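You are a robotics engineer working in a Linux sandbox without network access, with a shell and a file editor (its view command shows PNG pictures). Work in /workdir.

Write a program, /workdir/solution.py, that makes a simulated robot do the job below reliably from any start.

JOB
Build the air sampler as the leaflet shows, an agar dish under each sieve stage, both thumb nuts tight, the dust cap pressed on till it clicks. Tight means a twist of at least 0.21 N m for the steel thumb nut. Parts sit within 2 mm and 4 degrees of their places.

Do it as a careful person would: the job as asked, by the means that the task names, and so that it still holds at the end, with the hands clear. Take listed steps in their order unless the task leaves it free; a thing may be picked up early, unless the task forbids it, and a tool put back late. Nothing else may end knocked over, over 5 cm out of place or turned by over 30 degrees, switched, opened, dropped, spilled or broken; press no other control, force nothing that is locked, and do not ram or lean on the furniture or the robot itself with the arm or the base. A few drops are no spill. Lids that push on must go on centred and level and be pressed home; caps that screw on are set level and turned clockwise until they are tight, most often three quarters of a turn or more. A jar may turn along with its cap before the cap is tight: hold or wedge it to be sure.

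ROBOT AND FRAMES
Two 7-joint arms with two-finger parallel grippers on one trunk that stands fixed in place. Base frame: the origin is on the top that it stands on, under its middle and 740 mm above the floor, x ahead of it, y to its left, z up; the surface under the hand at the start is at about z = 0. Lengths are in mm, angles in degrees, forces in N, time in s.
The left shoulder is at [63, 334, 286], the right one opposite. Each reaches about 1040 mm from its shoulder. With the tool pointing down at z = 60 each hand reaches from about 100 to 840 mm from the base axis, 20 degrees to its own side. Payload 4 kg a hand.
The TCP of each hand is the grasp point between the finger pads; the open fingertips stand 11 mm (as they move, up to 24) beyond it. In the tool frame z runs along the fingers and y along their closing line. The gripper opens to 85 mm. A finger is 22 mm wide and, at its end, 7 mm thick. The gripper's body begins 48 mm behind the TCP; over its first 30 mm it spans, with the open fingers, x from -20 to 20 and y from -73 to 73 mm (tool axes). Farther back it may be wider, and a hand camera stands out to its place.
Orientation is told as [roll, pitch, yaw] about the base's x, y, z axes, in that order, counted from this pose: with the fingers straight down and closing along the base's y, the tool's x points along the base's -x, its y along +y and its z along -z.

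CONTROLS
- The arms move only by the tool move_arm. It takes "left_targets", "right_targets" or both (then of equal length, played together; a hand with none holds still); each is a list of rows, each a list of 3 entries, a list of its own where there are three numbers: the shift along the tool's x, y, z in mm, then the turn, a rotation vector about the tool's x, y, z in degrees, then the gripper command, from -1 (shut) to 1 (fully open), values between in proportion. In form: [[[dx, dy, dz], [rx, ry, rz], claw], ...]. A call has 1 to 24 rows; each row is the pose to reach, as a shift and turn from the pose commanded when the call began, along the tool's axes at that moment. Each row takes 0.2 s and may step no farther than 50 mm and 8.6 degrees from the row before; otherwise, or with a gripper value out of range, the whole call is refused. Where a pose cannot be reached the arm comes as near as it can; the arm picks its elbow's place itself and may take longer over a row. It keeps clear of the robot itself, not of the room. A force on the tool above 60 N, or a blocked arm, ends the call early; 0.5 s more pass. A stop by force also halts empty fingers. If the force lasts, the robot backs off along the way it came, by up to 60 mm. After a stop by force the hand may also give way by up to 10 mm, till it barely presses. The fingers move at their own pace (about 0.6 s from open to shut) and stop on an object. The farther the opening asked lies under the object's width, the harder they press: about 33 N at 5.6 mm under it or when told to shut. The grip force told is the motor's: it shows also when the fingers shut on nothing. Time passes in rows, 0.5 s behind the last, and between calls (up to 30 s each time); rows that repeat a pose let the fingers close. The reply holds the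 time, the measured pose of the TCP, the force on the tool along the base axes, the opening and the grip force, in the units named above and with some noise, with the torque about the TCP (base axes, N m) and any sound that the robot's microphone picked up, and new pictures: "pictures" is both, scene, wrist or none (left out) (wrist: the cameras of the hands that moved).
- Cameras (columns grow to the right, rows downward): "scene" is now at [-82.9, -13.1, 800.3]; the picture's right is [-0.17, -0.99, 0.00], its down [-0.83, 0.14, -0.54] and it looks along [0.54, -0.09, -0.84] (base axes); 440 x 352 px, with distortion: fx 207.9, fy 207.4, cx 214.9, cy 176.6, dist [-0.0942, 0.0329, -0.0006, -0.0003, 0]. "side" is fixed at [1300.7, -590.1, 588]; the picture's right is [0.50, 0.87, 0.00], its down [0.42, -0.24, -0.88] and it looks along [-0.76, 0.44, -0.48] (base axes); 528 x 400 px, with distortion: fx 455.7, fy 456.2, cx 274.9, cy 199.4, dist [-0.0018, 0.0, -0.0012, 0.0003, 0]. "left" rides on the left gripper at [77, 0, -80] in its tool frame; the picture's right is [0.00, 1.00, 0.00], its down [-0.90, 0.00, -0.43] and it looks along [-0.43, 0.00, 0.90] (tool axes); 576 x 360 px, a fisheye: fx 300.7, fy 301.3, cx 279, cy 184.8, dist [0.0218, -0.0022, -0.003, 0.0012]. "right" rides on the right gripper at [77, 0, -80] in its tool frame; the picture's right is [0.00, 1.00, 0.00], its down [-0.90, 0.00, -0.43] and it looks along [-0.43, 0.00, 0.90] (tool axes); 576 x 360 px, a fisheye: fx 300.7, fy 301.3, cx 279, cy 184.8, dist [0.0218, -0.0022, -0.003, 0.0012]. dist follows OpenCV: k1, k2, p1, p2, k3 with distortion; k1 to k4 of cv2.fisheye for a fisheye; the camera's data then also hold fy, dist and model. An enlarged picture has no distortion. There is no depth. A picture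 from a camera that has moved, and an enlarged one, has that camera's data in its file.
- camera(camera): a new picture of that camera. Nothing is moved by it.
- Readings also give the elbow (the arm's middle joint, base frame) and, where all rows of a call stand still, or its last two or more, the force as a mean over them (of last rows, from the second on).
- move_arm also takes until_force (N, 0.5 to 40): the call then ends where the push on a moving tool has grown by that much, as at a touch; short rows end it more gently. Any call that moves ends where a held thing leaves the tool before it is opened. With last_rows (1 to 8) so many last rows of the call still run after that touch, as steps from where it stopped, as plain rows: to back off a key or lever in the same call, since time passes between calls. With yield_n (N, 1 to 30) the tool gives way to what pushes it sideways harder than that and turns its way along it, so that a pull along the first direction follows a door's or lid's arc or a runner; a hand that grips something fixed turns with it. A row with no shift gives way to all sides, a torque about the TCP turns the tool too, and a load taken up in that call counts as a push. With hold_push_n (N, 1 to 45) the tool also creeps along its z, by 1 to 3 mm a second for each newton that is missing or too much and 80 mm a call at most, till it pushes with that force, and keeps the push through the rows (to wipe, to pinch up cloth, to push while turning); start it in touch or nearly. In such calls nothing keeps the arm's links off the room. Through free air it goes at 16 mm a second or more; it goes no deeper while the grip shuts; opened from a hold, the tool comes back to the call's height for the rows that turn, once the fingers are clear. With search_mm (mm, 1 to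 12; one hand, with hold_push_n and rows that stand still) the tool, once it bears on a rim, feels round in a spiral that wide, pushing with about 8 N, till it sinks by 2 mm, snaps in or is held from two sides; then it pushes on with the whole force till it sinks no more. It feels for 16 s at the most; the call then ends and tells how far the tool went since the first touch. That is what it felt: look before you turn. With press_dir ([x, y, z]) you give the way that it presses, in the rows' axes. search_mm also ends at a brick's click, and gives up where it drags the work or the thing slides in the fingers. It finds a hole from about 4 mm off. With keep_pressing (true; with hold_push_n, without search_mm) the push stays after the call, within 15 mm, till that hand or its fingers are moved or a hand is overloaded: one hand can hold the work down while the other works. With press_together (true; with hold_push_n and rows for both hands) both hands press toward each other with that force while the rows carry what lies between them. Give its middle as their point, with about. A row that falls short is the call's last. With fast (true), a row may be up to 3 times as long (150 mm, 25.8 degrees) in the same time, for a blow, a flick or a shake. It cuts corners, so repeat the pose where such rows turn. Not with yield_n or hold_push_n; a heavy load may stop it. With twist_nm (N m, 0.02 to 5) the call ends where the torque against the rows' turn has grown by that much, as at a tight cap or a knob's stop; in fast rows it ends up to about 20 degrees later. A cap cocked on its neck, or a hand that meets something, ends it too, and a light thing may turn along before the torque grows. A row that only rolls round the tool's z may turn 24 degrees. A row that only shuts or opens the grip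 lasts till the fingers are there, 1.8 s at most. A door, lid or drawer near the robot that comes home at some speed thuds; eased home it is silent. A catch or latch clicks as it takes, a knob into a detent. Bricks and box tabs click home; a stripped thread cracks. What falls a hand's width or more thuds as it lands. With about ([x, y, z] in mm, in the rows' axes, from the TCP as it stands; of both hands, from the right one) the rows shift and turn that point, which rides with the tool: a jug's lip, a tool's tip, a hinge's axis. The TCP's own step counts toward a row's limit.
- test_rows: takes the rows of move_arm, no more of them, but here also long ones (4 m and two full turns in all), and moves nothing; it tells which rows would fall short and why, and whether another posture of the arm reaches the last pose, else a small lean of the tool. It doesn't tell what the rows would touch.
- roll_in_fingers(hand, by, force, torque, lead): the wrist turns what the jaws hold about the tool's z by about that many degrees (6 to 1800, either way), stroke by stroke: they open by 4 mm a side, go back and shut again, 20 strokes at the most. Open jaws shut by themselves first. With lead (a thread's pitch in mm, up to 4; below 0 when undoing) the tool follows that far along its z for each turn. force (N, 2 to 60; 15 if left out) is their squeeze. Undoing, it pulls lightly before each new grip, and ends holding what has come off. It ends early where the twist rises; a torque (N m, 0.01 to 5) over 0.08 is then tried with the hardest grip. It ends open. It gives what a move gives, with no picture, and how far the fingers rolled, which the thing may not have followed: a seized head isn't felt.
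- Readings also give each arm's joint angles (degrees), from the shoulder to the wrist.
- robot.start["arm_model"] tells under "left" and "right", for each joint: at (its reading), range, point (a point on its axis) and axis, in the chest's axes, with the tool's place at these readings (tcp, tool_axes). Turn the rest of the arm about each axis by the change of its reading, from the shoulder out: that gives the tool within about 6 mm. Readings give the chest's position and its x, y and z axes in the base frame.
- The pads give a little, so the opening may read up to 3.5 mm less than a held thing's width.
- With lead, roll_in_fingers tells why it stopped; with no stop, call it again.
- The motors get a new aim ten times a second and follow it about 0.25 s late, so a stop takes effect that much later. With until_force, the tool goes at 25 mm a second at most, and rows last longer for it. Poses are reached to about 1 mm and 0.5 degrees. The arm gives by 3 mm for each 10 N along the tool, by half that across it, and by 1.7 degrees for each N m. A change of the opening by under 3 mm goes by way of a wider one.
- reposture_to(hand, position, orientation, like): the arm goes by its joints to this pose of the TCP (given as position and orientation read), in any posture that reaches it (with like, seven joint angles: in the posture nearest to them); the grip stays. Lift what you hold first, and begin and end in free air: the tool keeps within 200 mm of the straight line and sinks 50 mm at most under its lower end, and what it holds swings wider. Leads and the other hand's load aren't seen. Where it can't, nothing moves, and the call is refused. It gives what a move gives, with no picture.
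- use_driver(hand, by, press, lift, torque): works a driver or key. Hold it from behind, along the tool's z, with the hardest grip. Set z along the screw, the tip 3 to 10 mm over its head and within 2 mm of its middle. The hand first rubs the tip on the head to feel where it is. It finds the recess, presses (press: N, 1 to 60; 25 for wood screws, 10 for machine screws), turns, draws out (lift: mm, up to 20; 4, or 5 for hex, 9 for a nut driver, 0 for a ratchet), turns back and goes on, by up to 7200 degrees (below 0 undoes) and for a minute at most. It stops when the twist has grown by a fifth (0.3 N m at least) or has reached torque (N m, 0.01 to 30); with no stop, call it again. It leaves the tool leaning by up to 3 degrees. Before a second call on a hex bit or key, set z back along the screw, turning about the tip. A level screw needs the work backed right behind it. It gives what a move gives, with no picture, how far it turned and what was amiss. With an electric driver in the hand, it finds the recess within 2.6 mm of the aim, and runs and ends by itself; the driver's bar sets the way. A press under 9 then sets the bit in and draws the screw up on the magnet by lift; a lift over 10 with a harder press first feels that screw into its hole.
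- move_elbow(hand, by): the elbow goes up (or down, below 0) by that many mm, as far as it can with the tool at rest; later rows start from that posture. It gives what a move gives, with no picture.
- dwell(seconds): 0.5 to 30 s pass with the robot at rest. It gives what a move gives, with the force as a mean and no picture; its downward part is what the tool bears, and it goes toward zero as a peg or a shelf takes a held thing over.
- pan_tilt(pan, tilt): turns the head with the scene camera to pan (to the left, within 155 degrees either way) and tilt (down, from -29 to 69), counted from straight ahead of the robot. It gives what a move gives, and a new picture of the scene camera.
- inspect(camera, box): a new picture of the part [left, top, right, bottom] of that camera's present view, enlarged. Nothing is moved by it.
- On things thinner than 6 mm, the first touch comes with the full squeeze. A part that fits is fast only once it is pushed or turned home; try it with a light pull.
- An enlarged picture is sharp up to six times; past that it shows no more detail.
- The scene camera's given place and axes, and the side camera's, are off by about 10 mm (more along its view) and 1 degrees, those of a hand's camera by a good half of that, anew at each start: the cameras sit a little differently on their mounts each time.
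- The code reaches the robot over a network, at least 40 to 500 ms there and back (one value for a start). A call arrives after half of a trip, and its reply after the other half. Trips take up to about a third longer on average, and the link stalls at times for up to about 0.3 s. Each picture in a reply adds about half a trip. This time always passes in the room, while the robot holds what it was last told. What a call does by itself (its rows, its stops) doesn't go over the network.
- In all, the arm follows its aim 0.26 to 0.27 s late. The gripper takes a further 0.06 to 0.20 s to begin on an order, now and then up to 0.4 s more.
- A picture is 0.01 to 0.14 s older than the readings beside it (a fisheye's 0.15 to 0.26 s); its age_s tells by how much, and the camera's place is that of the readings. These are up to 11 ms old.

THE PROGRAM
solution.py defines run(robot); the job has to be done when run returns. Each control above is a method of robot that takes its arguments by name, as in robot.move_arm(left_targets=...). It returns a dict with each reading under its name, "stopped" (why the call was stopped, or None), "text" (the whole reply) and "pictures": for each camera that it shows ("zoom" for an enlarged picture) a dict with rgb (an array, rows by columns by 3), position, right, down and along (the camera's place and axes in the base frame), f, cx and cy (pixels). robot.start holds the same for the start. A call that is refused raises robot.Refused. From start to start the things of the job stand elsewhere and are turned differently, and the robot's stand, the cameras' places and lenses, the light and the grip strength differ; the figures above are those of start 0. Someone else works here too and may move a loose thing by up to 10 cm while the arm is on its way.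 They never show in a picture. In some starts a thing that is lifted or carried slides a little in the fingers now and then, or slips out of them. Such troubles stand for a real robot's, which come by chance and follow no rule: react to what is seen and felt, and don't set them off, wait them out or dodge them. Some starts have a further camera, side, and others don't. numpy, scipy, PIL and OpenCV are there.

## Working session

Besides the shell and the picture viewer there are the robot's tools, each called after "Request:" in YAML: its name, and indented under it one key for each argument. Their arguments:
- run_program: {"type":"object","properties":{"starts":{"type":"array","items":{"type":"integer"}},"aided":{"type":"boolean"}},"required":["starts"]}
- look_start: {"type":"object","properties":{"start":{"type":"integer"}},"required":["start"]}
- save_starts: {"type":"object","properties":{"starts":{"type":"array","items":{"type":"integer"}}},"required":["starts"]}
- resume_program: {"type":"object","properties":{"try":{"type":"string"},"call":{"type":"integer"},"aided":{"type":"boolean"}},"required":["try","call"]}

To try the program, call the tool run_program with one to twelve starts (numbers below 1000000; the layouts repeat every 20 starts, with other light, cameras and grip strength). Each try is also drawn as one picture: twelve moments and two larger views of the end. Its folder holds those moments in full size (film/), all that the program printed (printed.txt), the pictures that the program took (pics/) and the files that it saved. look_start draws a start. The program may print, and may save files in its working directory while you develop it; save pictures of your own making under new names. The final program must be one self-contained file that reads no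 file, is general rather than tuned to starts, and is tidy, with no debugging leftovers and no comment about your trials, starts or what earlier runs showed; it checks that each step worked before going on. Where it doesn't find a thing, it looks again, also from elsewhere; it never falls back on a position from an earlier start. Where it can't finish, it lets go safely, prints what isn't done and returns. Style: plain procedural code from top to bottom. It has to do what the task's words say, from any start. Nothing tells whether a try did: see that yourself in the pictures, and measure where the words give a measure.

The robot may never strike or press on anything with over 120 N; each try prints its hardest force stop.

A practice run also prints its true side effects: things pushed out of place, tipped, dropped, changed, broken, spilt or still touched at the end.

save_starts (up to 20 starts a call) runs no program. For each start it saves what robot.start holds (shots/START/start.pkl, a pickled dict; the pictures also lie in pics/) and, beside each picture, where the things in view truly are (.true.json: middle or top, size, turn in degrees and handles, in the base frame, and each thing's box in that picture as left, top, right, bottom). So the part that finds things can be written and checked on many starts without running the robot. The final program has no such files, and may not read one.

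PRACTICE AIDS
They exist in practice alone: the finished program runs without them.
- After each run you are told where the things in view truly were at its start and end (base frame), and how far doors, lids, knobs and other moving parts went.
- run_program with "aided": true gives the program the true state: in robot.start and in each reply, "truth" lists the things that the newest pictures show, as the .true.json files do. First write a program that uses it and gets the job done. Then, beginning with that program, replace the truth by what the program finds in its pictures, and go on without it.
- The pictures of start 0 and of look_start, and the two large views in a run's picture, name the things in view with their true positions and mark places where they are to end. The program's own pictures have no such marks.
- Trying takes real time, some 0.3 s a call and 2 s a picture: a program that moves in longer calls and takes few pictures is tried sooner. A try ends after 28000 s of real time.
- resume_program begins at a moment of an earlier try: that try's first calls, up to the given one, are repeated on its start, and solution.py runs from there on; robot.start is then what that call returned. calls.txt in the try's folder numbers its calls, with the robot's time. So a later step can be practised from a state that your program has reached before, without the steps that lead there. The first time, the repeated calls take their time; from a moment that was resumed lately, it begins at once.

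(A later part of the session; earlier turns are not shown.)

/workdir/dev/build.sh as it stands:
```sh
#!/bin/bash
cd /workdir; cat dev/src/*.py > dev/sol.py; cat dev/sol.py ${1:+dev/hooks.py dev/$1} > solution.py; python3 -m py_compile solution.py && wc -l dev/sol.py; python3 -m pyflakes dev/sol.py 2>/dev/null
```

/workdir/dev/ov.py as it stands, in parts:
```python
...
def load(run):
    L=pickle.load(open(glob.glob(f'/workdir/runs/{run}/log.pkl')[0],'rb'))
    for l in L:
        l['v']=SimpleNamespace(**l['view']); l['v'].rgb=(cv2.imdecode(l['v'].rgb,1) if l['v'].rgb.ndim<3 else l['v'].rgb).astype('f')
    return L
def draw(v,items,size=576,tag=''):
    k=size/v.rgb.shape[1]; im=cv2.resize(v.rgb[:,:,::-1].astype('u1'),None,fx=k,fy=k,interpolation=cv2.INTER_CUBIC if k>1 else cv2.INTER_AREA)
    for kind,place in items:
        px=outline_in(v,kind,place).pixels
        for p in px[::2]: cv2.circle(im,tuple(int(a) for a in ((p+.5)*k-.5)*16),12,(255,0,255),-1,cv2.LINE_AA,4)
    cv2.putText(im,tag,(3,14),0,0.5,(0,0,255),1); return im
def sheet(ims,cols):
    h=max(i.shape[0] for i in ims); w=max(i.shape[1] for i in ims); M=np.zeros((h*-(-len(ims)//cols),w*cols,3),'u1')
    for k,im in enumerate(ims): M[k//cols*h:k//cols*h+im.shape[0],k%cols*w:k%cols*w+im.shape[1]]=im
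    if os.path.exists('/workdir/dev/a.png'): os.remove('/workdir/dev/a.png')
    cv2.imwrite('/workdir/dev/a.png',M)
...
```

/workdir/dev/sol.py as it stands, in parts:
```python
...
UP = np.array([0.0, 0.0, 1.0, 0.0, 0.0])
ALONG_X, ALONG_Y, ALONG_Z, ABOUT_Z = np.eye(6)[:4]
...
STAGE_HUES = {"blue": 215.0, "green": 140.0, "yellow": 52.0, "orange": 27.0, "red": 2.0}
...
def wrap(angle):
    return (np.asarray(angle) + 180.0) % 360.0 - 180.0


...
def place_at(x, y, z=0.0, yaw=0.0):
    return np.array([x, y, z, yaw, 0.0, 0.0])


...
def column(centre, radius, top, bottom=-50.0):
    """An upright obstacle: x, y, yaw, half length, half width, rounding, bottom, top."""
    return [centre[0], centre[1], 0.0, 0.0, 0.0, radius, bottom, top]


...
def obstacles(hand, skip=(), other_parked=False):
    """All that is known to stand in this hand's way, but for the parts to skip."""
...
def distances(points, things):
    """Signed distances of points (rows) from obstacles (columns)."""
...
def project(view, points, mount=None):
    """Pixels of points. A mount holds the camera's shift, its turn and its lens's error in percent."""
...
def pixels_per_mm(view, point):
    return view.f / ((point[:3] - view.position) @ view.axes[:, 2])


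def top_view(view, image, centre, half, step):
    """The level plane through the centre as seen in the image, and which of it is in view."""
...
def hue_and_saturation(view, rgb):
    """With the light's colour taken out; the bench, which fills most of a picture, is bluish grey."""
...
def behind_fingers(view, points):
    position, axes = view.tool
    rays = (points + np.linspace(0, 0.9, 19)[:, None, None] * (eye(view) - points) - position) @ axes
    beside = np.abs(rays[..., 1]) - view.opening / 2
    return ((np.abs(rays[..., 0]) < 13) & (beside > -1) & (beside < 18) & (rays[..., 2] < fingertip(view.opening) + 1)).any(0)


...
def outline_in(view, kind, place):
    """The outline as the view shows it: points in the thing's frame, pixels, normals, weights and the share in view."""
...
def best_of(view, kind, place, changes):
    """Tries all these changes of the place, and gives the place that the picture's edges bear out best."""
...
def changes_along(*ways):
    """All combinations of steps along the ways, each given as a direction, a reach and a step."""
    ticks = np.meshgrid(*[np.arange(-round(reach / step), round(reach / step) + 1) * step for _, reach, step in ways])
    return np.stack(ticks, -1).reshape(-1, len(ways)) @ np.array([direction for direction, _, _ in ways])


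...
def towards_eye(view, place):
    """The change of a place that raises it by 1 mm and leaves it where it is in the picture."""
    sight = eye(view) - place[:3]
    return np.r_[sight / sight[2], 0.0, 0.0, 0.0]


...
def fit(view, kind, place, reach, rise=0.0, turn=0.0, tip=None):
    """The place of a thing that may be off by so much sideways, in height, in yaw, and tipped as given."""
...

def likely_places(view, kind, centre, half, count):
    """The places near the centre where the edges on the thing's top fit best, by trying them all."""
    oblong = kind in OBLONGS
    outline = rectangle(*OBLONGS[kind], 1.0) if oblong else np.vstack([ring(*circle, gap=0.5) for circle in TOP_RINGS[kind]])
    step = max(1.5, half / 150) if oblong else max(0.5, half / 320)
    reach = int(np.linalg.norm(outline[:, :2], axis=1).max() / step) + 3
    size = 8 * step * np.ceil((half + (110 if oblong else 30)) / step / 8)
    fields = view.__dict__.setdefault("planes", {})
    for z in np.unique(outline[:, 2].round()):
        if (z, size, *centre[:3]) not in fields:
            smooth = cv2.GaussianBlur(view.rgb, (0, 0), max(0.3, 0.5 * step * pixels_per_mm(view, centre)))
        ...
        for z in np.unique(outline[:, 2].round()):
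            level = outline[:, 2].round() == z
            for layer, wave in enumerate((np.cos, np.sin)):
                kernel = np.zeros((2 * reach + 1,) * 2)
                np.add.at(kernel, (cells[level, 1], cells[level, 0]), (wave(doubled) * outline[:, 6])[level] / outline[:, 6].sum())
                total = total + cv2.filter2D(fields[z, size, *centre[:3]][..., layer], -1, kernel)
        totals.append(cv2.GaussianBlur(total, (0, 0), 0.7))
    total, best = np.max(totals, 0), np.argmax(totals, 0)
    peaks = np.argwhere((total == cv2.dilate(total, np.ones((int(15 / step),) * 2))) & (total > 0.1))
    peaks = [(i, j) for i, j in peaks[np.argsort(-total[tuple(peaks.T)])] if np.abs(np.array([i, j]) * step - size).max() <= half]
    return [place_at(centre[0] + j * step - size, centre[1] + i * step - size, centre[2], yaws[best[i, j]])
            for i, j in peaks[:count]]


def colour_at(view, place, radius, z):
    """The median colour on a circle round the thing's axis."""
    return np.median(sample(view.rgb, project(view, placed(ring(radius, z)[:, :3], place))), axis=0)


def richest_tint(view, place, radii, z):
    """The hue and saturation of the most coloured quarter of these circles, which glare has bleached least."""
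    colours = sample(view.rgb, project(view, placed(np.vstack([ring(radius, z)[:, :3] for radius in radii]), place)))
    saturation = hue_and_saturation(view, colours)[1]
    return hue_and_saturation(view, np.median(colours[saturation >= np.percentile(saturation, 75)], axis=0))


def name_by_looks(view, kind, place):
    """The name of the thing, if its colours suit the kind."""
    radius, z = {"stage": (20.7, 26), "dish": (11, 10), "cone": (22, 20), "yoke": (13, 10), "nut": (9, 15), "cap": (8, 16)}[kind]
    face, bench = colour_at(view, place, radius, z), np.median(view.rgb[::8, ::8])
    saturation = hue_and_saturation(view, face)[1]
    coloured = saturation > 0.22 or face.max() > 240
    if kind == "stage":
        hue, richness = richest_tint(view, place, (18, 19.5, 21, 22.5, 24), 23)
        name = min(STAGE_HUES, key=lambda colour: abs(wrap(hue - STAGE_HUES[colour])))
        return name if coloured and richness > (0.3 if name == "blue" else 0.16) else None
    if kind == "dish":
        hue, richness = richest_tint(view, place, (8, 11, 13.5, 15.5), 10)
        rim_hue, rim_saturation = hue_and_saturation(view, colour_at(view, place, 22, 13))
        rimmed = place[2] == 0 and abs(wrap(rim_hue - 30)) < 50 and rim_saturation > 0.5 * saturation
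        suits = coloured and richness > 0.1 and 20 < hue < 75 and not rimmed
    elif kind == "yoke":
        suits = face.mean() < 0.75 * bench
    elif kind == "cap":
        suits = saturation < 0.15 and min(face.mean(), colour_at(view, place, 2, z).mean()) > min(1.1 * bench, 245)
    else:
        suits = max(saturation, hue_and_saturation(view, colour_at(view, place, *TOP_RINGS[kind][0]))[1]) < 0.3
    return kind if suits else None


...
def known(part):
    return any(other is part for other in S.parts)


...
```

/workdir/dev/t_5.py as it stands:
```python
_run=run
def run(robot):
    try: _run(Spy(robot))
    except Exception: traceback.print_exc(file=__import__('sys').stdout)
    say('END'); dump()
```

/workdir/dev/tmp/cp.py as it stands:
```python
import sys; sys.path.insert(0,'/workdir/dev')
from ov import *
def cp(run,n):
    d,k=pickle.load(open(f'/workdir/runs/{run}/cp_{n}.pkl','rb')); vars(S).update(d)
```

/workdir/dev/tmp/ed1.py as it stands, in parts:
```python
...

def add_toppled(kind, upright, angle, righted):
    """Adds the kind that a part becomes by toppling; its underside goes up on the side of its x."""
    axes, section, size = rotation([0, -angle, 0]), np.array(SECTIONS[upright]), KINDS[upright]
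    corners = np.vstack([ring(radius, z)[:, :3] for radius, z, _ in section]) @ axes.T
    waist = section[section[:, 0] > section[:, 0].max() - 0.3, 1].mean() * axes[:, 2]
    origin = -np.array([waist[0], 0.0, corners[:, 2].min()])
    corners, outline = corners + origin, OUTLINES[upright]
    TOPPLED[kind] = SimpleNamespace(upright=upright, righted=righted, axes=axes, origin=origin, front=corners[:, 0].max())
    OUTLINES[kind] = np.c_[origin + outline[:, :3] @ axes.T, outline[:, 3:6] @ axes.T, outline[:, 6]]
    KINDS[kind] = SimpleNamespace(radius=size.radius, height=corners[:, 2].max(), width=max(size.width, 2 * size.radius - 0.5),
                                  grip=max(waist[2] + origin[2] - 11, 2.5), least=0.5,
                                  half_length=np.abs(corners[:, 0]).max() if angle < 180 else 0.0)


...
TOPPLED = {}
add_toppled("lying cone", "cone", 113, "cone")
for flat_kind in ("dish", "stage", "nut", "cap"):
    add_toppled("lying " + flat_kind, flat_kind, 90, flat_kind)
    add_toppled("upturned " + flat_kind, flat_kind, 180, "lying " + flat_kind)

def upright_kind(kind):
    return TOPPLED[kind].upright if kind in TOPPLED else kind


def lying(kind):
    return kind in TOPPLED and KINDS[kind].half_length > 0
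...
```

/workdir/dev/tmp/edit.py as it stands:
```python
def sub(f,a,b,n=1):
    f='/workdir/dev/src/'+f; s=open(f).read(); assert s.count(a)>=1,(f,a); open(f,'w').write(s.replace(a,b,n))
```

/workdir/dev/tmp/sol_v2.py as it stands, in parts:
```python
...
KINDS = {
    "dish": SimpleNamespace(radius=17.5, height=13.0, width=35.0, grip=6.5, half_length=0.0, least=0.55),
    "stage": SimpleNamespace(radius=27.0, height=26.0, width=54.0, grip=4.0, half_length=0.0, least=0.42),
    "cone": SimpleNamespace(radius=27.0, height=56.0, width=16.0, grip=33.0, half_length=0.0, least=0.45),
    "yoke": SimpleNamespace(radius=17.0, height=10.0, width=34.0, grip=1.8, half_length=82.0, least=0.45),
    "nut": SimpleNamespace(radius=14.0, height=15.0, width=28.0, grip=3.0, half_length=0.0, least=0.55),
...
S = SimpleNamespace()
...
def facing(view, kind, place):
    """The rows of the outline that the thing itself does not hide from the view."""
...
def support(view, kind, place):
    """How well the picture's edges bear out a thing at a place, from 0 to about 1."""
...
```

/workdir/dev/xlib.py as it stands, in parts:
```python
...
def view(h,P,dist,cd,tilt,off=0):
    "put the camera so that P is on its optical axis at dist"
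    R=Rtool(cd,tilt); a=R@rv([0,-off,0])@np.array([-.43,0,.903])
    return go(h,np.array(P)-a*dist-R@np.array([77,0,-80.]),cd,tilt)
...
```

```bash
cd /workdir/dev; cp tmp/src_v2/*.py src/; cat >> tmp/edit.py <<'E'

H,G,M,V,K,N,B,R=[n+'.py' for n in('10_head','20_geom','30_move','40_see','50_stock','60_handle','70_build','90_run')]
E
sed -i '1s/.*/from edit import */; 2d' tmp/ed1.py; python3 tmp/ed1.py && ./build.sh t_5.py; cat > tmp/u5.py <<'E'
from cp import *
import importlib.util,glob
sp=importlib.util.spec_from_file_location('old','/workdir/dev/tmp/sol_v2.py'); old=importlib.util.module_from_spec(sp); sp.loader.exec_module(old); old.S.mount=S.mount
for k in TOPPLED: print(k,{a:round(float(b),1) for a,b in vars(KINDS[k]).items()},TOPPLED[k].origin,round(TOPPLED[k].front,1))
from collections import defaultdict
D=defaultdict(list)
for run in ('028_start41','028_start62'):
  for l in load(run):
    if l.get('kind') and l.get('place') is not None:
        S.mount[l['v'].camera]=l['mount']; k=l['kind']; t=time.time()
        D[k].append((old.support(l['v'],k,l['place']),support(l['v'],k,l['place']),len(old.facing(l['v'],k,l['place'])),len(facing(l['v'],k,l['place']))))
for k,d in D.items(): d=np.array(d); print(k,d.mean(0),np.abs(d[:,0]-d[:,1]).max())
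E
time python3 tmp/u5.py
```

```text
1798 dev/sol.py
lying cone {'radius': 27.0, 'height': 54.1, 'width': 53.5, 'grip': 16.1, 'least': 0.5, 'half_length': 48.8} [ 5.52 -0.   29.4 ] 16.0
lying dish {'radius': 17.5, 'height': 35.0, 'width': 35.0, 'grip': 6.5, 'least': 0.5, 'half_length': 6.6} [ 6.6  -0.   17.48] 6.6
upturned dish {'radius': 17.5, 'height': 12.8, 'width': 35.0, 'grip': 2.5, 'least': 0.5, 'half_length': 0.0} [ 0.  -0.  12.8] 17.5
lying stage {'radius': 27.0, 'height': 53.4, 'width': 54.0, 'grip': 15.7, 'least': 0.5, 'half_length': 15.7} [10.3  -0.   26.69] 10.3
upturned stage {'radius': 27.0, 'height': 26.0, 'width': 54.0, 'grip': 4.7, 'least': 0.5, 'half_length': 0.0} [ 0. -0. 26.] 26.7
lying nut {'radius': 14.0, 'height': 27.7, 'width': 28.0, 'grip': 2.8, 'least': 0.5, 'half_length': 9.5} [ 9.5  -0.   13.85] 9.5
upturned nut {'radius': 14.0, 'height': 14.9, 'width': 28.0, 'grip': 2.5, 'least': 0.5, 'half_length': 0.0} [ 0.  -0.  14.9] 13.8
lying cap {'radius': 12.0, 'height': 23.6, 'width': 23.5, 'grip': 2.5, 'least': 0.5, 'half_length': 8.5} [ 7.5  -0.   11.78] 7.5
upturned cap {'radius': 12.0, 'height': 16.0, 'width': 23.5, 'grip': 2.5, 'least': 0.5, 'half_length': 0.0} [ 0. -0. 16.] 11.8
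dish [  0.74   0.74 206.89 209.17] 0.006026406054928213
stage [  0.63   0.63 557.29 560.06] 0.0033116626607623267
cone [  0.61   0.61 324.43 326.86] 0.0038171631526728866
yoke [  0.61   0.61 291.   291.  ] 0.0
nut [  0.58   0.58 118.   124.  ] 0.023274823292014912
cap [  0.63   0.63 113.67 113.67] 0.0011227532455707623
real	0m10.123s
user	0m9.442s
sys	0m0.756s
```

```bash
cd /workdir/dev; cat > tmp/ed2.py <<'E'
from edit import *
sub(V,'''height=corners[:, 2].max(), width=max(size.width, 2 * size.radius - 0.5),''','''height=corners[:, 2].max(), width=2 * section[:, 0].max(),''')
sub(V,'''def likely_places(view, kind, centre, half, count):
    """The places near the centre where the edges on the thing's top fit best, by trying them all."""
''','''def peaks_of(total, step, half, least):
    """The peaks of a top view within reach of its middle, the highest first: row, column and offset of each."""
    peaks = np.argwhere((total == cv2.dilate(total, np.ones((int(15 / step),) * 2))) & (total > least))
    peaks = peaks[np.argsort(-total[tuple(peaks.T)])]
    offsets = np.c_[(peaks[:, ::-1] - (len(total) - 1) / 2) * step, np.zeros(len(peaks))]
    return [(*peak, offset) for peak, offset in zip(peaks, offsets) if np.abs(offset).max() <= half]


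def odd_spots(view, centre, half, radius):
    """Where something of about this radius stands out from the bench, away from all that is known."""
    step, things = 2.0, obstacles(view.camera)
    image, seen = top_view(view, view.rgb, centre + radius * UP[:3], 8 * step * np.ceil((half + 60) / step / 8), step)
    odd = np.linalg.norm(image - cv2.medianBlur(image.astype(np.uint8), 75), axis=-1)
    odd = cv2.GaussianBlur(np.minimum(odd, 40) * seen, (0, 0), 0.5 * radius / step)
    for _, _, offset in peaks_of(odd, step, half, 14):
        middle = centre + offset + radius * UP[:3]
        ray = middle + np.arange(-radius, 200, 4)[:, None] * towards_eye(view, middle)[:3]
        if distances(ray, things).min() > 3 and not behind_fingers(view, middle[None])[0]:
            yield centre + offset


def lying_at(view, kind, spot):
    """The place near the spot that suits a lying part best, sought in a coarse picture."""
    radius = KINDS[kind].radius
    factor = min(28 / radius / pixels_per_mm(view, spot), 1.0)
    coarse = SimpleNamespace(**vars(view))
    coarse.rgb = cv2.resize(view.rgb, None, fx=factor, fy=factor, interpolation=cv2.INTER_AREA)
    coarse.f, coarse.middle, coarse.edges = factor * view.f, factor * (view.middle + 0.5) - 0.5, {}
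    changes = changes_along(*[(way, 0.7 * radius, radius / 20) for way in (ALONG_X, ALONG_Y)])
    places = [best_of(coarse, kind, place_at(*spot, yaw), changes) for yaw in np.arange(0, 360, 7.5)]
    places = [fit(view, kind, place, 2.0, turn=6.0) for place in sorted(places, key=lambda place: -support(coarse, kind, place))[:4]]
    return max(places, key=lambda place: support(view, kind, place))


def likely_places(view, kind, centre, half, count):
    """The places near the centre where the edges on the thing's top fit best, by trying them all."""
    if lying(kind):
        return [lying_at(view, kind, spot) for spot in islice(odd_spots(view, centre[:3], half, KINDS[kind].radius), 3)]
''')
sub(V,'''    peaks = np.argwhere((total == cv2.dilate(total, np.ones((int(15 / step),) * 2))) & (total > 0.1))
    peaks = [(i, j) for i, j in peaks[np.argsort(-total[tuple(peaks.T)])] if np.abs(np.array([i, j]) * step - size).max() <= half]
    return [place_at(centre[0] + j * step - size, centre[1] + i * step - size, centre[2], yaws[best[i, j]])
            for i, j in peaks[:count]]
''','''    return [place_at(*(centre[:3] + offset), yaws[best[i, j]]) for i, j, offset in peaks_of(total, step, half, 0.1)[:count]]
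''')
sub(V,'''def name_by_looks(view, kind, place):
    """The name of the thing, if its colours suit the kind."""
''','''def stage_name(hue, richness):
    name = min(STAGE_HUES, key=lambda colour: abs(wrap(hue - STAGE_HUES[colour])))
    return name if richness > (0.3 if name == "blue" else 0.16) else None


def name_of_toppled(view, kind, place):
    upright, size = upright_kind(kind), KINDS[kind]
    hue, richness = richest_tint(view, place, np.array([0.2, 0.4, 0.6]) * size.radius, size.height / 2)
    if upright == "stage":
        return stage_name(hue, richness)
    suits = 0.1 < richness < (1.0 if lying(kind) else 0.55) and 15 < hue < 75 if upright == "dish" else richness < 0.3
    return upright if suits else None


def name_by_looks(view, kind, place):
    """The name of the thing, if its colours suit the kind."""
    if kind in TOPPLED:
        return name_of_toppled(view, kind, place)
''')
sub(V,'''        hue, richness = richest_tint(view, place, (18, 19.5, 21, 22.5, 24), 23)
        name = min(STAGE_HUES, key=lambda colour: abs(wrap(hue - STAGE_HUES[colour])))
        return name if coloured and richness > (0.3 if name == "blue" else 0.16) else None
''','''        return stage_name(*richest_tint(view, place, (18, 19.5, 21, 22.5, 24), 23)) if coloured else None
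''')
E
python3 tmp/ed2.py && ./build.sh t_5.py; cat > tmp/u6.py <<'E'
from cp import *
import sol
C=pickle.load(open('/workdir/dev/tmp/top.pkl','rb'))
def V(l):
    v=SimpleNamespace(**l['view']); v.rgb=(cv2.imdecode(v.rgb,1) if v.rgb.ndim<3 else v.rgb).astype('f'); S.mount[v.camera]=l['mount']; return v
from collections import defaultdict
D=defaultdict(list); seen=defaultdict(int)
for c in C:
    kind=c[2].split()[-1]
    if c[3]!=180 or c[4][2]>14: continue
    key=(c[0],kind,tuple((c[4]/10).round()),c[7]['why'])
    seen[key]+=1
    if seen[key]>2: continue
    v=V(c[7]); p=place_at(*c[4][:2]); row=[c[6]]
    if outline_in(v,'upturned '+kind,p).share<0.95: continue
    for k in ('upturned '+kind,kind):
        q=likely_places(v,k,p,6,1); q=q[0] if q else p
        row+= [support(v,k,q), name_by_looks(v,k,q) is not None, support(v,k,fit(v,k,q,2))]
    row+=[float(a) for a in richest_tint(v,p,np.array([0.2, 0.4, 0.6])*KINDS[kind].radius,KINDS[kind].height/2)]
    D[kind].append(row)
for k,d in D.items():
    d=np.array(d,float); print(k,len(d),'scale | upturned: coarse,name,fit | upright: coarse,name,fit | hue rich'); print(np.percentile(d,[0,10,50,90,100],axis=0)); print('diff',np.percentile(d[:,1]-d[:,4],[0,10,50,90]),np.percentile(d[:,3]-d[:,6],[0,10,50,90]))
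# upright ones under the upturned model
D=defaultdict(list)
for run in ('028_start41','028_start62','028_start77','028_start67','028_start53'):
  for l in load(run):
    if l['why'] in('take_stock','find_stray') and l['radius']<160:
        v=l['v']; S.mount[v.camera]=l['mount']
        for t in l['truth']:
            kind=t['name'].split()[-1]
            if 'upturned '+kind not in KINDS or t.get('tilt',0)>2 or t['centre'][2]>14 or np.linalg.norm(np.array(t['centre'][:2])-l['target'][:2])>60: continue
            p=place_at(*t['centre'][:2]); row=[pixels_per_mm(v,p)]
            if outline_in(v,kind,p).share<0.95: continue
            for k in ('upturned '+kind,kind):
                q=likely_places(v,k,p,6,1); q=q[0] if q else p
                row+= [support(v,k,q), name_by_looks(v,k,q) is not None, support(v,k,fit(v,k,q,2))]
            row+=[float(a) for a in richest_tint(v,p,np.array([0.2, 0.4, 0.6])*KINDS[kind].radius,KINDS[kind].height/2)]
            D[kind].append(row)
print('UPRIGHT')
for k,d in D.items():
    d=np.array(d,float); print(k,len(d)); print(np.percentile(d,[0,10,50,90,100],axis=0)); print('diff',np.percentile(d[:,1]-d[:,4],[10,50,90,100]),np.percentile(d[:,3]-d[:,6],[10,50,90,100]))
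E
time timeout 400 python3 tmp/u6.py
```

```text
1845 dev/sol.py
dish 24 scale | upturned: coarse,name,fit | upright: coarse,name,fit | hue rich
[[ 1.4   0.18  0.    0.18  0.16  0.    0.16  8.81  0.13]
 [ 1.7   0.66  1.    0.65  0.56  0.    0.58 34.17  0.21]
 [ 1.9   0.69  1.    0.71  0.61  1.    0.61 35.87  0.24]
 [ 4.    0.75  1.    0.76  0.65  1.    0.65 37.3   0.33]
 [ 9.    0.78  1.    0.77  0.71  1.    0.7  40.14  0.91]]
diff [0.02 0.06 0.09 0.1 ] [-0.    0.06  0.09  0.13]
stage 24 scale | upturned: coarse,name,fit | upright: coarse,name,fit | hue rich
[[  1.5    0.45   1.     0.46   0.22   1.     0.26   5.07   0.27]
 [  1.73   0.66   1.     0.67   0.29   1.     0.3    5.65   0.62]
 [  1.85   0.69   1.     0.71   0.39   1.     0.4   48.13   0.95]
 [  4.     0.73   1.     0.74   0.49   1.     0.5  213.31   0.99]
 [  6.7    0.76   1.     0.76   0.54   1.     0.54 215.06   1.  ]]
diff [0.15 0.22 0.29 0.38] [0.15 0.22 0.29 0.38]
nut 8 scale | upturned: coarse,name,fit | upright: coarse,name,fit | hue rich
[[  1.7    0.48   0.     0.57   0.24   1.     0.33 154.29   0.06]
 [  1.77   0.48   0.     0.6    0.25   1.     0.33 184.38   0.11]
 [  2.15   0.61   1.     0.63   0.44   1.     0.51 199.75   0.25]
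 [ 10.06   0.67   1.     0.68   0.65   1.     0.68 201.4    0.4 ]
 [ 10.2    0.7    1.     0.7    0.8    1.     0.8  201.82   0.43]]
diff [-0.17 -0.03  0.19  0.24] [-0.17 -0.06  0.08  0.32]
cap 3 scale | upturned: coarse,name,fit | upright: coarse,name,fit | hue rich
[[ 1.7   0.77  1.    0.77  0.51  0.    0.54 45.43  0.07]
 [ 1.72  0.77  1.    0.77  0.52  0.    0.54 46.65  0.08]
 [ 1.8   0.77  1.    0.78  0.54  0.    0.55 51.56  0.09]
 [ 1.8   0.78  1.    0.79  0.57  0.    0.65 61.19  0.1 ]
 [ 1.8   0.78  1.    0.79  0.58  0.    0.67 63.59  0.11]]
diff [0.19 0.2  0.23 0.26] [0.12 0.14 0.21 0.24]
UPRIGHT
dish 34
[[ 2.01  0.68  0.    0.65  0.68  1.    0.7  33.    0.35]
 [ 2.03  0.7   0.    0.69  0.71  1.    0.72 35.16  0.51]
 [ 2.05  0.72  0.    0.71  0.73  1.    0.74 38.35  0.7 ]
 [ 2.08  0.75  1.    0.74  0.77  1.    0.76 41.17  0.87]
 [ 2.09  0.76  1.    0.75  0.78  1.    0.78 43.98  0.94]]
diff [-0.03 -0.01  0.01  0.03] [-0.05 -0.03 -0.01  0.  ]
stage 35
[[  2.01   0.32   1.     0.35   0.51   1.     0.51   1.87   0.55]
 [  2.02   0.52   1.     0.53   0.64   1.     0.63   2.93   0.73]
 [  2.04   0.59   1.     0.59   0.72   1.     0.71  46.09   0.9 ]
 [  2.36   0.63   1.     0.62   0.73   1.     0.73 212.68   0.98]
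 [  2.84   0.64   1.     0.63   0.74   1.     0.75 217.58   1.  ]]
diff [-0.17 -0.13 -0.08 -0.07] [-0.16 -0.12 -0.08 -0.07]
nut 14
[[  2.02   0.43   0.     0.41   0.56   1.     0.57  37.45   0.06]
 [  2.02   0.48   0.     0.46   0.62   1.     0.65 168.45   0.11]
 [  2.05   0.54   0.     0.53   0.74   1.     0.77 206.2    0.54]
 [  2.33   0.58   1.     0.59   0.79   1.     0.79 214.62   0.65]
 [  2.44   0.64   1.     0.64   0.8    1.     0.81 225.35   0.71]]
diff [-0.24 -0.2  -0.14 -0.12] [-0.27 -0.23 -0.15 -0.13]
cap 5
[[  2.02   0.38   1.     0.4    0.71   1.     0.7   64.82   0.  ]
 [  2.03   0.38   1.     0.4    0.71   1.     0.71  70.68   0.  ]
 [  2.04   0.4    1.     0.4    0.72   1.     0.72  98.45   0.03]
 [  2.16   0.41   1.     0.42   0.75   1.     0.74 140.67   0.05]
 [  2.24   0.42   1.     0.42   0.76   1.     0.76 158.46   0.05]]
diff [-0.35 -0.34 -0.31 -0.31] [-0.34 -0.31 -0.3  -0.3 ]
real	0m44.292s
user	0m43.393s
sys	0m0.954s
```

```bash
cd /workdir/dev; cat > tmp/ed3.py <<'E'
from edit import *
sub(V,'''def add_toppled(kind, upright, angle, righted):''','''def add_toppled(kind, upright, angle, righted, least=0.5):''')
sub(V,'''2.5), least=0.5,''','''2.5), least=least,''')
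sub(V,'''for flat_kind in ("dish", "stage", "nut", "cap"):''','''for flat_kind, least_upturned in (("dish", 0.585), ("stage", 0.46), ("nut", 0.5), ("cap", 0.5)):''')
sub(V,'''180, "lying " + flat_kind)''','''180, "lying " + flat_kind, least_upturned)''')
sub(V,'''    suits = 0.1 < richness < (1.0 if lying(kind) else 0.55) and 15 < hue < 75 if upright == "dish" else richness < 0.3
    return upright if suits else None
''','''    if upright == "dish":
        suits = 15 < hue < 75 and richness > 0.1 and (richness < 0.45 or lying(kind))
    else:
        suits = hue_and_saturation(view, colour_at(view, place, 0.75 * size.radius, 0.7 * size.height))[1] < 0.3
    return upright if suits else None
''')
E
python3 tmp/ed3.py && ./build.sh t_5.py; cat > tmp/u7.py <<'E'
from cp import *
import sol
C=pickle.load(open('/workdir/dev/tmp/top.pkl','rb'))
def V(l):
    v=SimpleNamespace(**l['view']); v.rgb=(cv2.imdecode(v.rgb,1) if v.rgb.ndim<3 else v.rgb).astype('f'); S.mount[v.camera]=l['mount']; return v
from collections import defaultdict
seen=defaultdict(int); ims=[]
def crop(v,items,c,tag):
    im=draw(v,items,v.rgb.shape[1]*2); px=project(v,c)*2; r=int(90*pixels_per_mm(v,c))
    im=cv2.resize(cv2.getRectSubPix(im,(2*r,2*r),tuple(px)),(300,300),interpolation=cv2.INTER_AREA); cv2.putText(im,tag,(2,12),0,0.45,(0,0,255),1); return im
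for c in C:
    kind=c[2].split()[-1]
    key=(c[0],kind,tuple((c[4]/10).round()),c[7]['why'],c[7]['radius']//50); seen[key]+=1
    if kind=='nut' and c[3]==180 and seen[key]<2:
        v=V(c[7]); p=place_at(*c[4][:2]); row=[]
        for k in ('upturned nut','nut'):
            q=likely_places(v,k,p,6,1); q=q[0] if q else p
            row+= [round(float(support(v,k,q)),2), name_by_looks(v,k,q) is not None]
        print(c[0],c[1],c[6],row); ims.append(crop(v,[],c[4],f'{c[0]} {c[1]}'))
    if 80<c[3]<120 and c[4][2]<20 and seen[key]<3:
        v=V(c[7]); k='lying '+kind; t=time.time()
        sol.obstacles=lambda h:np.array([column((0,0),54,48)]+[column(t['centre'],max(t['size'][:2])/2*(.3 if 'leaf' in t['name'] or 'base' in t['name'] or 'yoke' in t['name'] else 1),t['centre'][2]+t['size'][2]/2) for t in c[7]['truth'] if np.linalg.norm(t['centre']-c[4])>3])
        sp=list(odd_spots(v,np.r_[c[4][:2]+[25,-20],0],80,KINDS[k].radius))
        P=likely_places(v,k,np.r_[c[4][:2]+[25,-20],0],80,3)
        print(c[0],c[1],k,c[6],c[4],'spots',[(s-c[4])[:2].round().tolist() for s in sp[:3]],[((p[:2]-c[4][:2]).round(1).tolist(),round(p[3]),round(float(support(v,k,p)),2),name_by_looks(v,k,p)) for p in P],round(time.time()-t,1))
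        ims.append(crop(v,[(k,p) for p in P],c[4],f'{c[0]} {c[1]}'))
sheet(ims[:30],6)
E
time timeout 400 python3 tmp/u7.py
```

```text
1848 dev/sol.py
017_start27 110 lying dish 1.9 [101. -39.  18.] spots [[57.0, 32.0], [-1.0, -2.0]] [([44.9, 42.3], 180, 0.21, None), ([-0.6, -1.2], 227, 0.57, 'dish')] 2.6
017_start27 112 lying dish 4.0 [101. -39.  18.] spots [[49.0, 18.0], [-37.0, 16.0], [1.0, 2.0]] [([47.7, 18.5], 159, 0.23, None), ([-34.9, 6.3], 127, 0.12, None), ([-0.9, -1.1], 225, 0.68, 'dish')] 3.6
017_start27 115 lying dish 4.0 [101. -39.  18.] spots [[47.0, 18.0], [-39.0, 22.0], [-3.0, 0.0]] [([33.2, 15.4], 186, 0.25, None), ([-43.7, 13.3], 91, 0.26, None), ([-0.1, -2.0], 47, 0.58, 'dish')] 3.9
017_start27 146 lying dish 1.9 [101. -39.  18.] spots [[61.0, 48.0], [101.0, 48.0], [83.0, 12.0]] [([71.8, 56.7], 68, 0.32, None), ([102.6, 59.9], 125, 0.33, None), ([83.8, 14.5], 188, 0.53, None)] 4.1
017_start27 186 lying dish 3.5 [101. -39.  18.] spots [[33.0, -26.0], [-13.0, 34.0], [-13.0, -16.0]] [([44.8, -40.0], 157, 0.42, None), ([-8.3, 43.9], 306, 0.37, None), ([-1.1, -1.8], 47, 0.58, 'dish')] 3.5
017_start27 241 lying dish 1.8 [101. -39.  18.] spots [] [] 0.0
017_start27 249 lying dish 3.2 [101. -39.  18.] spots [[-39.0, -2.0], [29.0, -44.0], [15.0, -100.0]] [([-29.6, 11.1], 2, 0.16, None), ([40.4, -48.3], 156, 0.52, None), ([14.3, -106.9], 336, 0.51, None)] 3.3
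017_start27 350 lying dish 1.9 [101. -39.  18.] spots [[7.0, 44.0], [1.0, 4.0]] [([16.9, 34.1], 128, 0.15, None), ([-0.3, -1.2], 226, 0.64, 'dish')] 2.3
017_start27 552 lying dish 1.8 [101. -39.  18.] spots [[59.0, 38.0], [3.0, 0.0]] [([66.3, 22.4], 132, 0.5, None), ([-0.4, -1.3], 46, 0.61, 'dish')] 2.2
017_start27 618 lying cone 1.9 [269.  55.  18.] spots [[-3.0, 14.0]] [([-9.2, 23.5], 293, 0.21, 'cone')] 1.7
017_start27 620 lying cone 4.0 [269.  55.  18.] spots [[-35.0, 38.0], [19.0, -8.0], [-25.0, -14.0]] [([-49.7, 23.4], 182, 0.24, 'cone'), ([19.7, -2.9], 352, 0.49, 'cone'), ([-13.6, -1.8], 184, 0.29, 'cone')] 5.6
017_start27 623 lying cone 4.0 [269.  55.  18.] spots [[-35.0, 18.0], [-3.0, 18.0]] [([-49.1, 13.3], 3, 0.19, 'cone'), ([-2.4, 9.2], 263, 0.23, 'cone')] 3.7
017_start29 238 lying dish 1.8 [449. -69.  18.] spots [[35.0, -86.0], [-3.0, -2.0]] [([25.7, -76.3], 282, 0.24, None), ([-1.3, -0.2], 316, 0.56, 'dish')] 2.1
017_start29 240 lying dish 4.0 [449. -69.  18.] spots [[7.0, -4.0], [23.0, -70.0]] [([-1.0, -0.4], 136, 0.6, 'dish'), ([28.7, -71.3], 269, 0.47, None)] 2.1
017_start29 242 lying dish 4.0 [449. -69.  18.] spots [[41.0, -70.0], [-5.0, 12.0]] [([36.3, -72.1], 102, 0.17, None), ([-1.1, -0.1], 316, 0.64, 'dish')] 2.3
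017_start29 254 lying dish 1.8 [449. -69.  18.] spots [[41.0, -92.0], [3.0, -4.0]] [([35.7, -105.1], 77, 0.44, None), ([-0.7, -0.5], 316, 0.6, 'dish')] 2.1
017_start29 272 lying dish 2.6 [449. -69.  18.] spots [[-5.0, 2.0], [5.0, -62.0]] [([-1.1, -0.0], 316, 0.62, 'dish'), ([3.6, -76.1], 174, 0.14, None)] 2.4
017_start29 369 lying dish 2.5 [449. -69.  18.] spots [[-5.0, 4.0], [29.0, 28.0]] [([-1.4, 0.1], 316, 0.64, 'dish'), ([17.6, 12.9], 41, 0.11, None)] 1.9
017_start32 549 lying cone 1.3 [ 653. -324.   18.] spots [] [] 0.0
017_start32 571 lying cone 2.0 [ 653. -324.   18.] spots [[-15.0, 28.0]] [([-16.8, 10.5], 146, 0.52, 'cone')] 1.7
017_start32 596 1.8 [0.61, True, 0.36, True]
017_start32 599 4.0 [0.7, True, 0.47, True]
028_start73 430 2.0 [0.57, True, 0.41, True]
028_start73 435 10.2 [0.48, True, 0.24, True]
028_start73 441 1.7 [0.63, True, 0.8, True]
028_start73 443 1.9 [0.66, True, 0.51, True]
real	0m54.967s
user	1m33.736s
sys	0m0.438s
```

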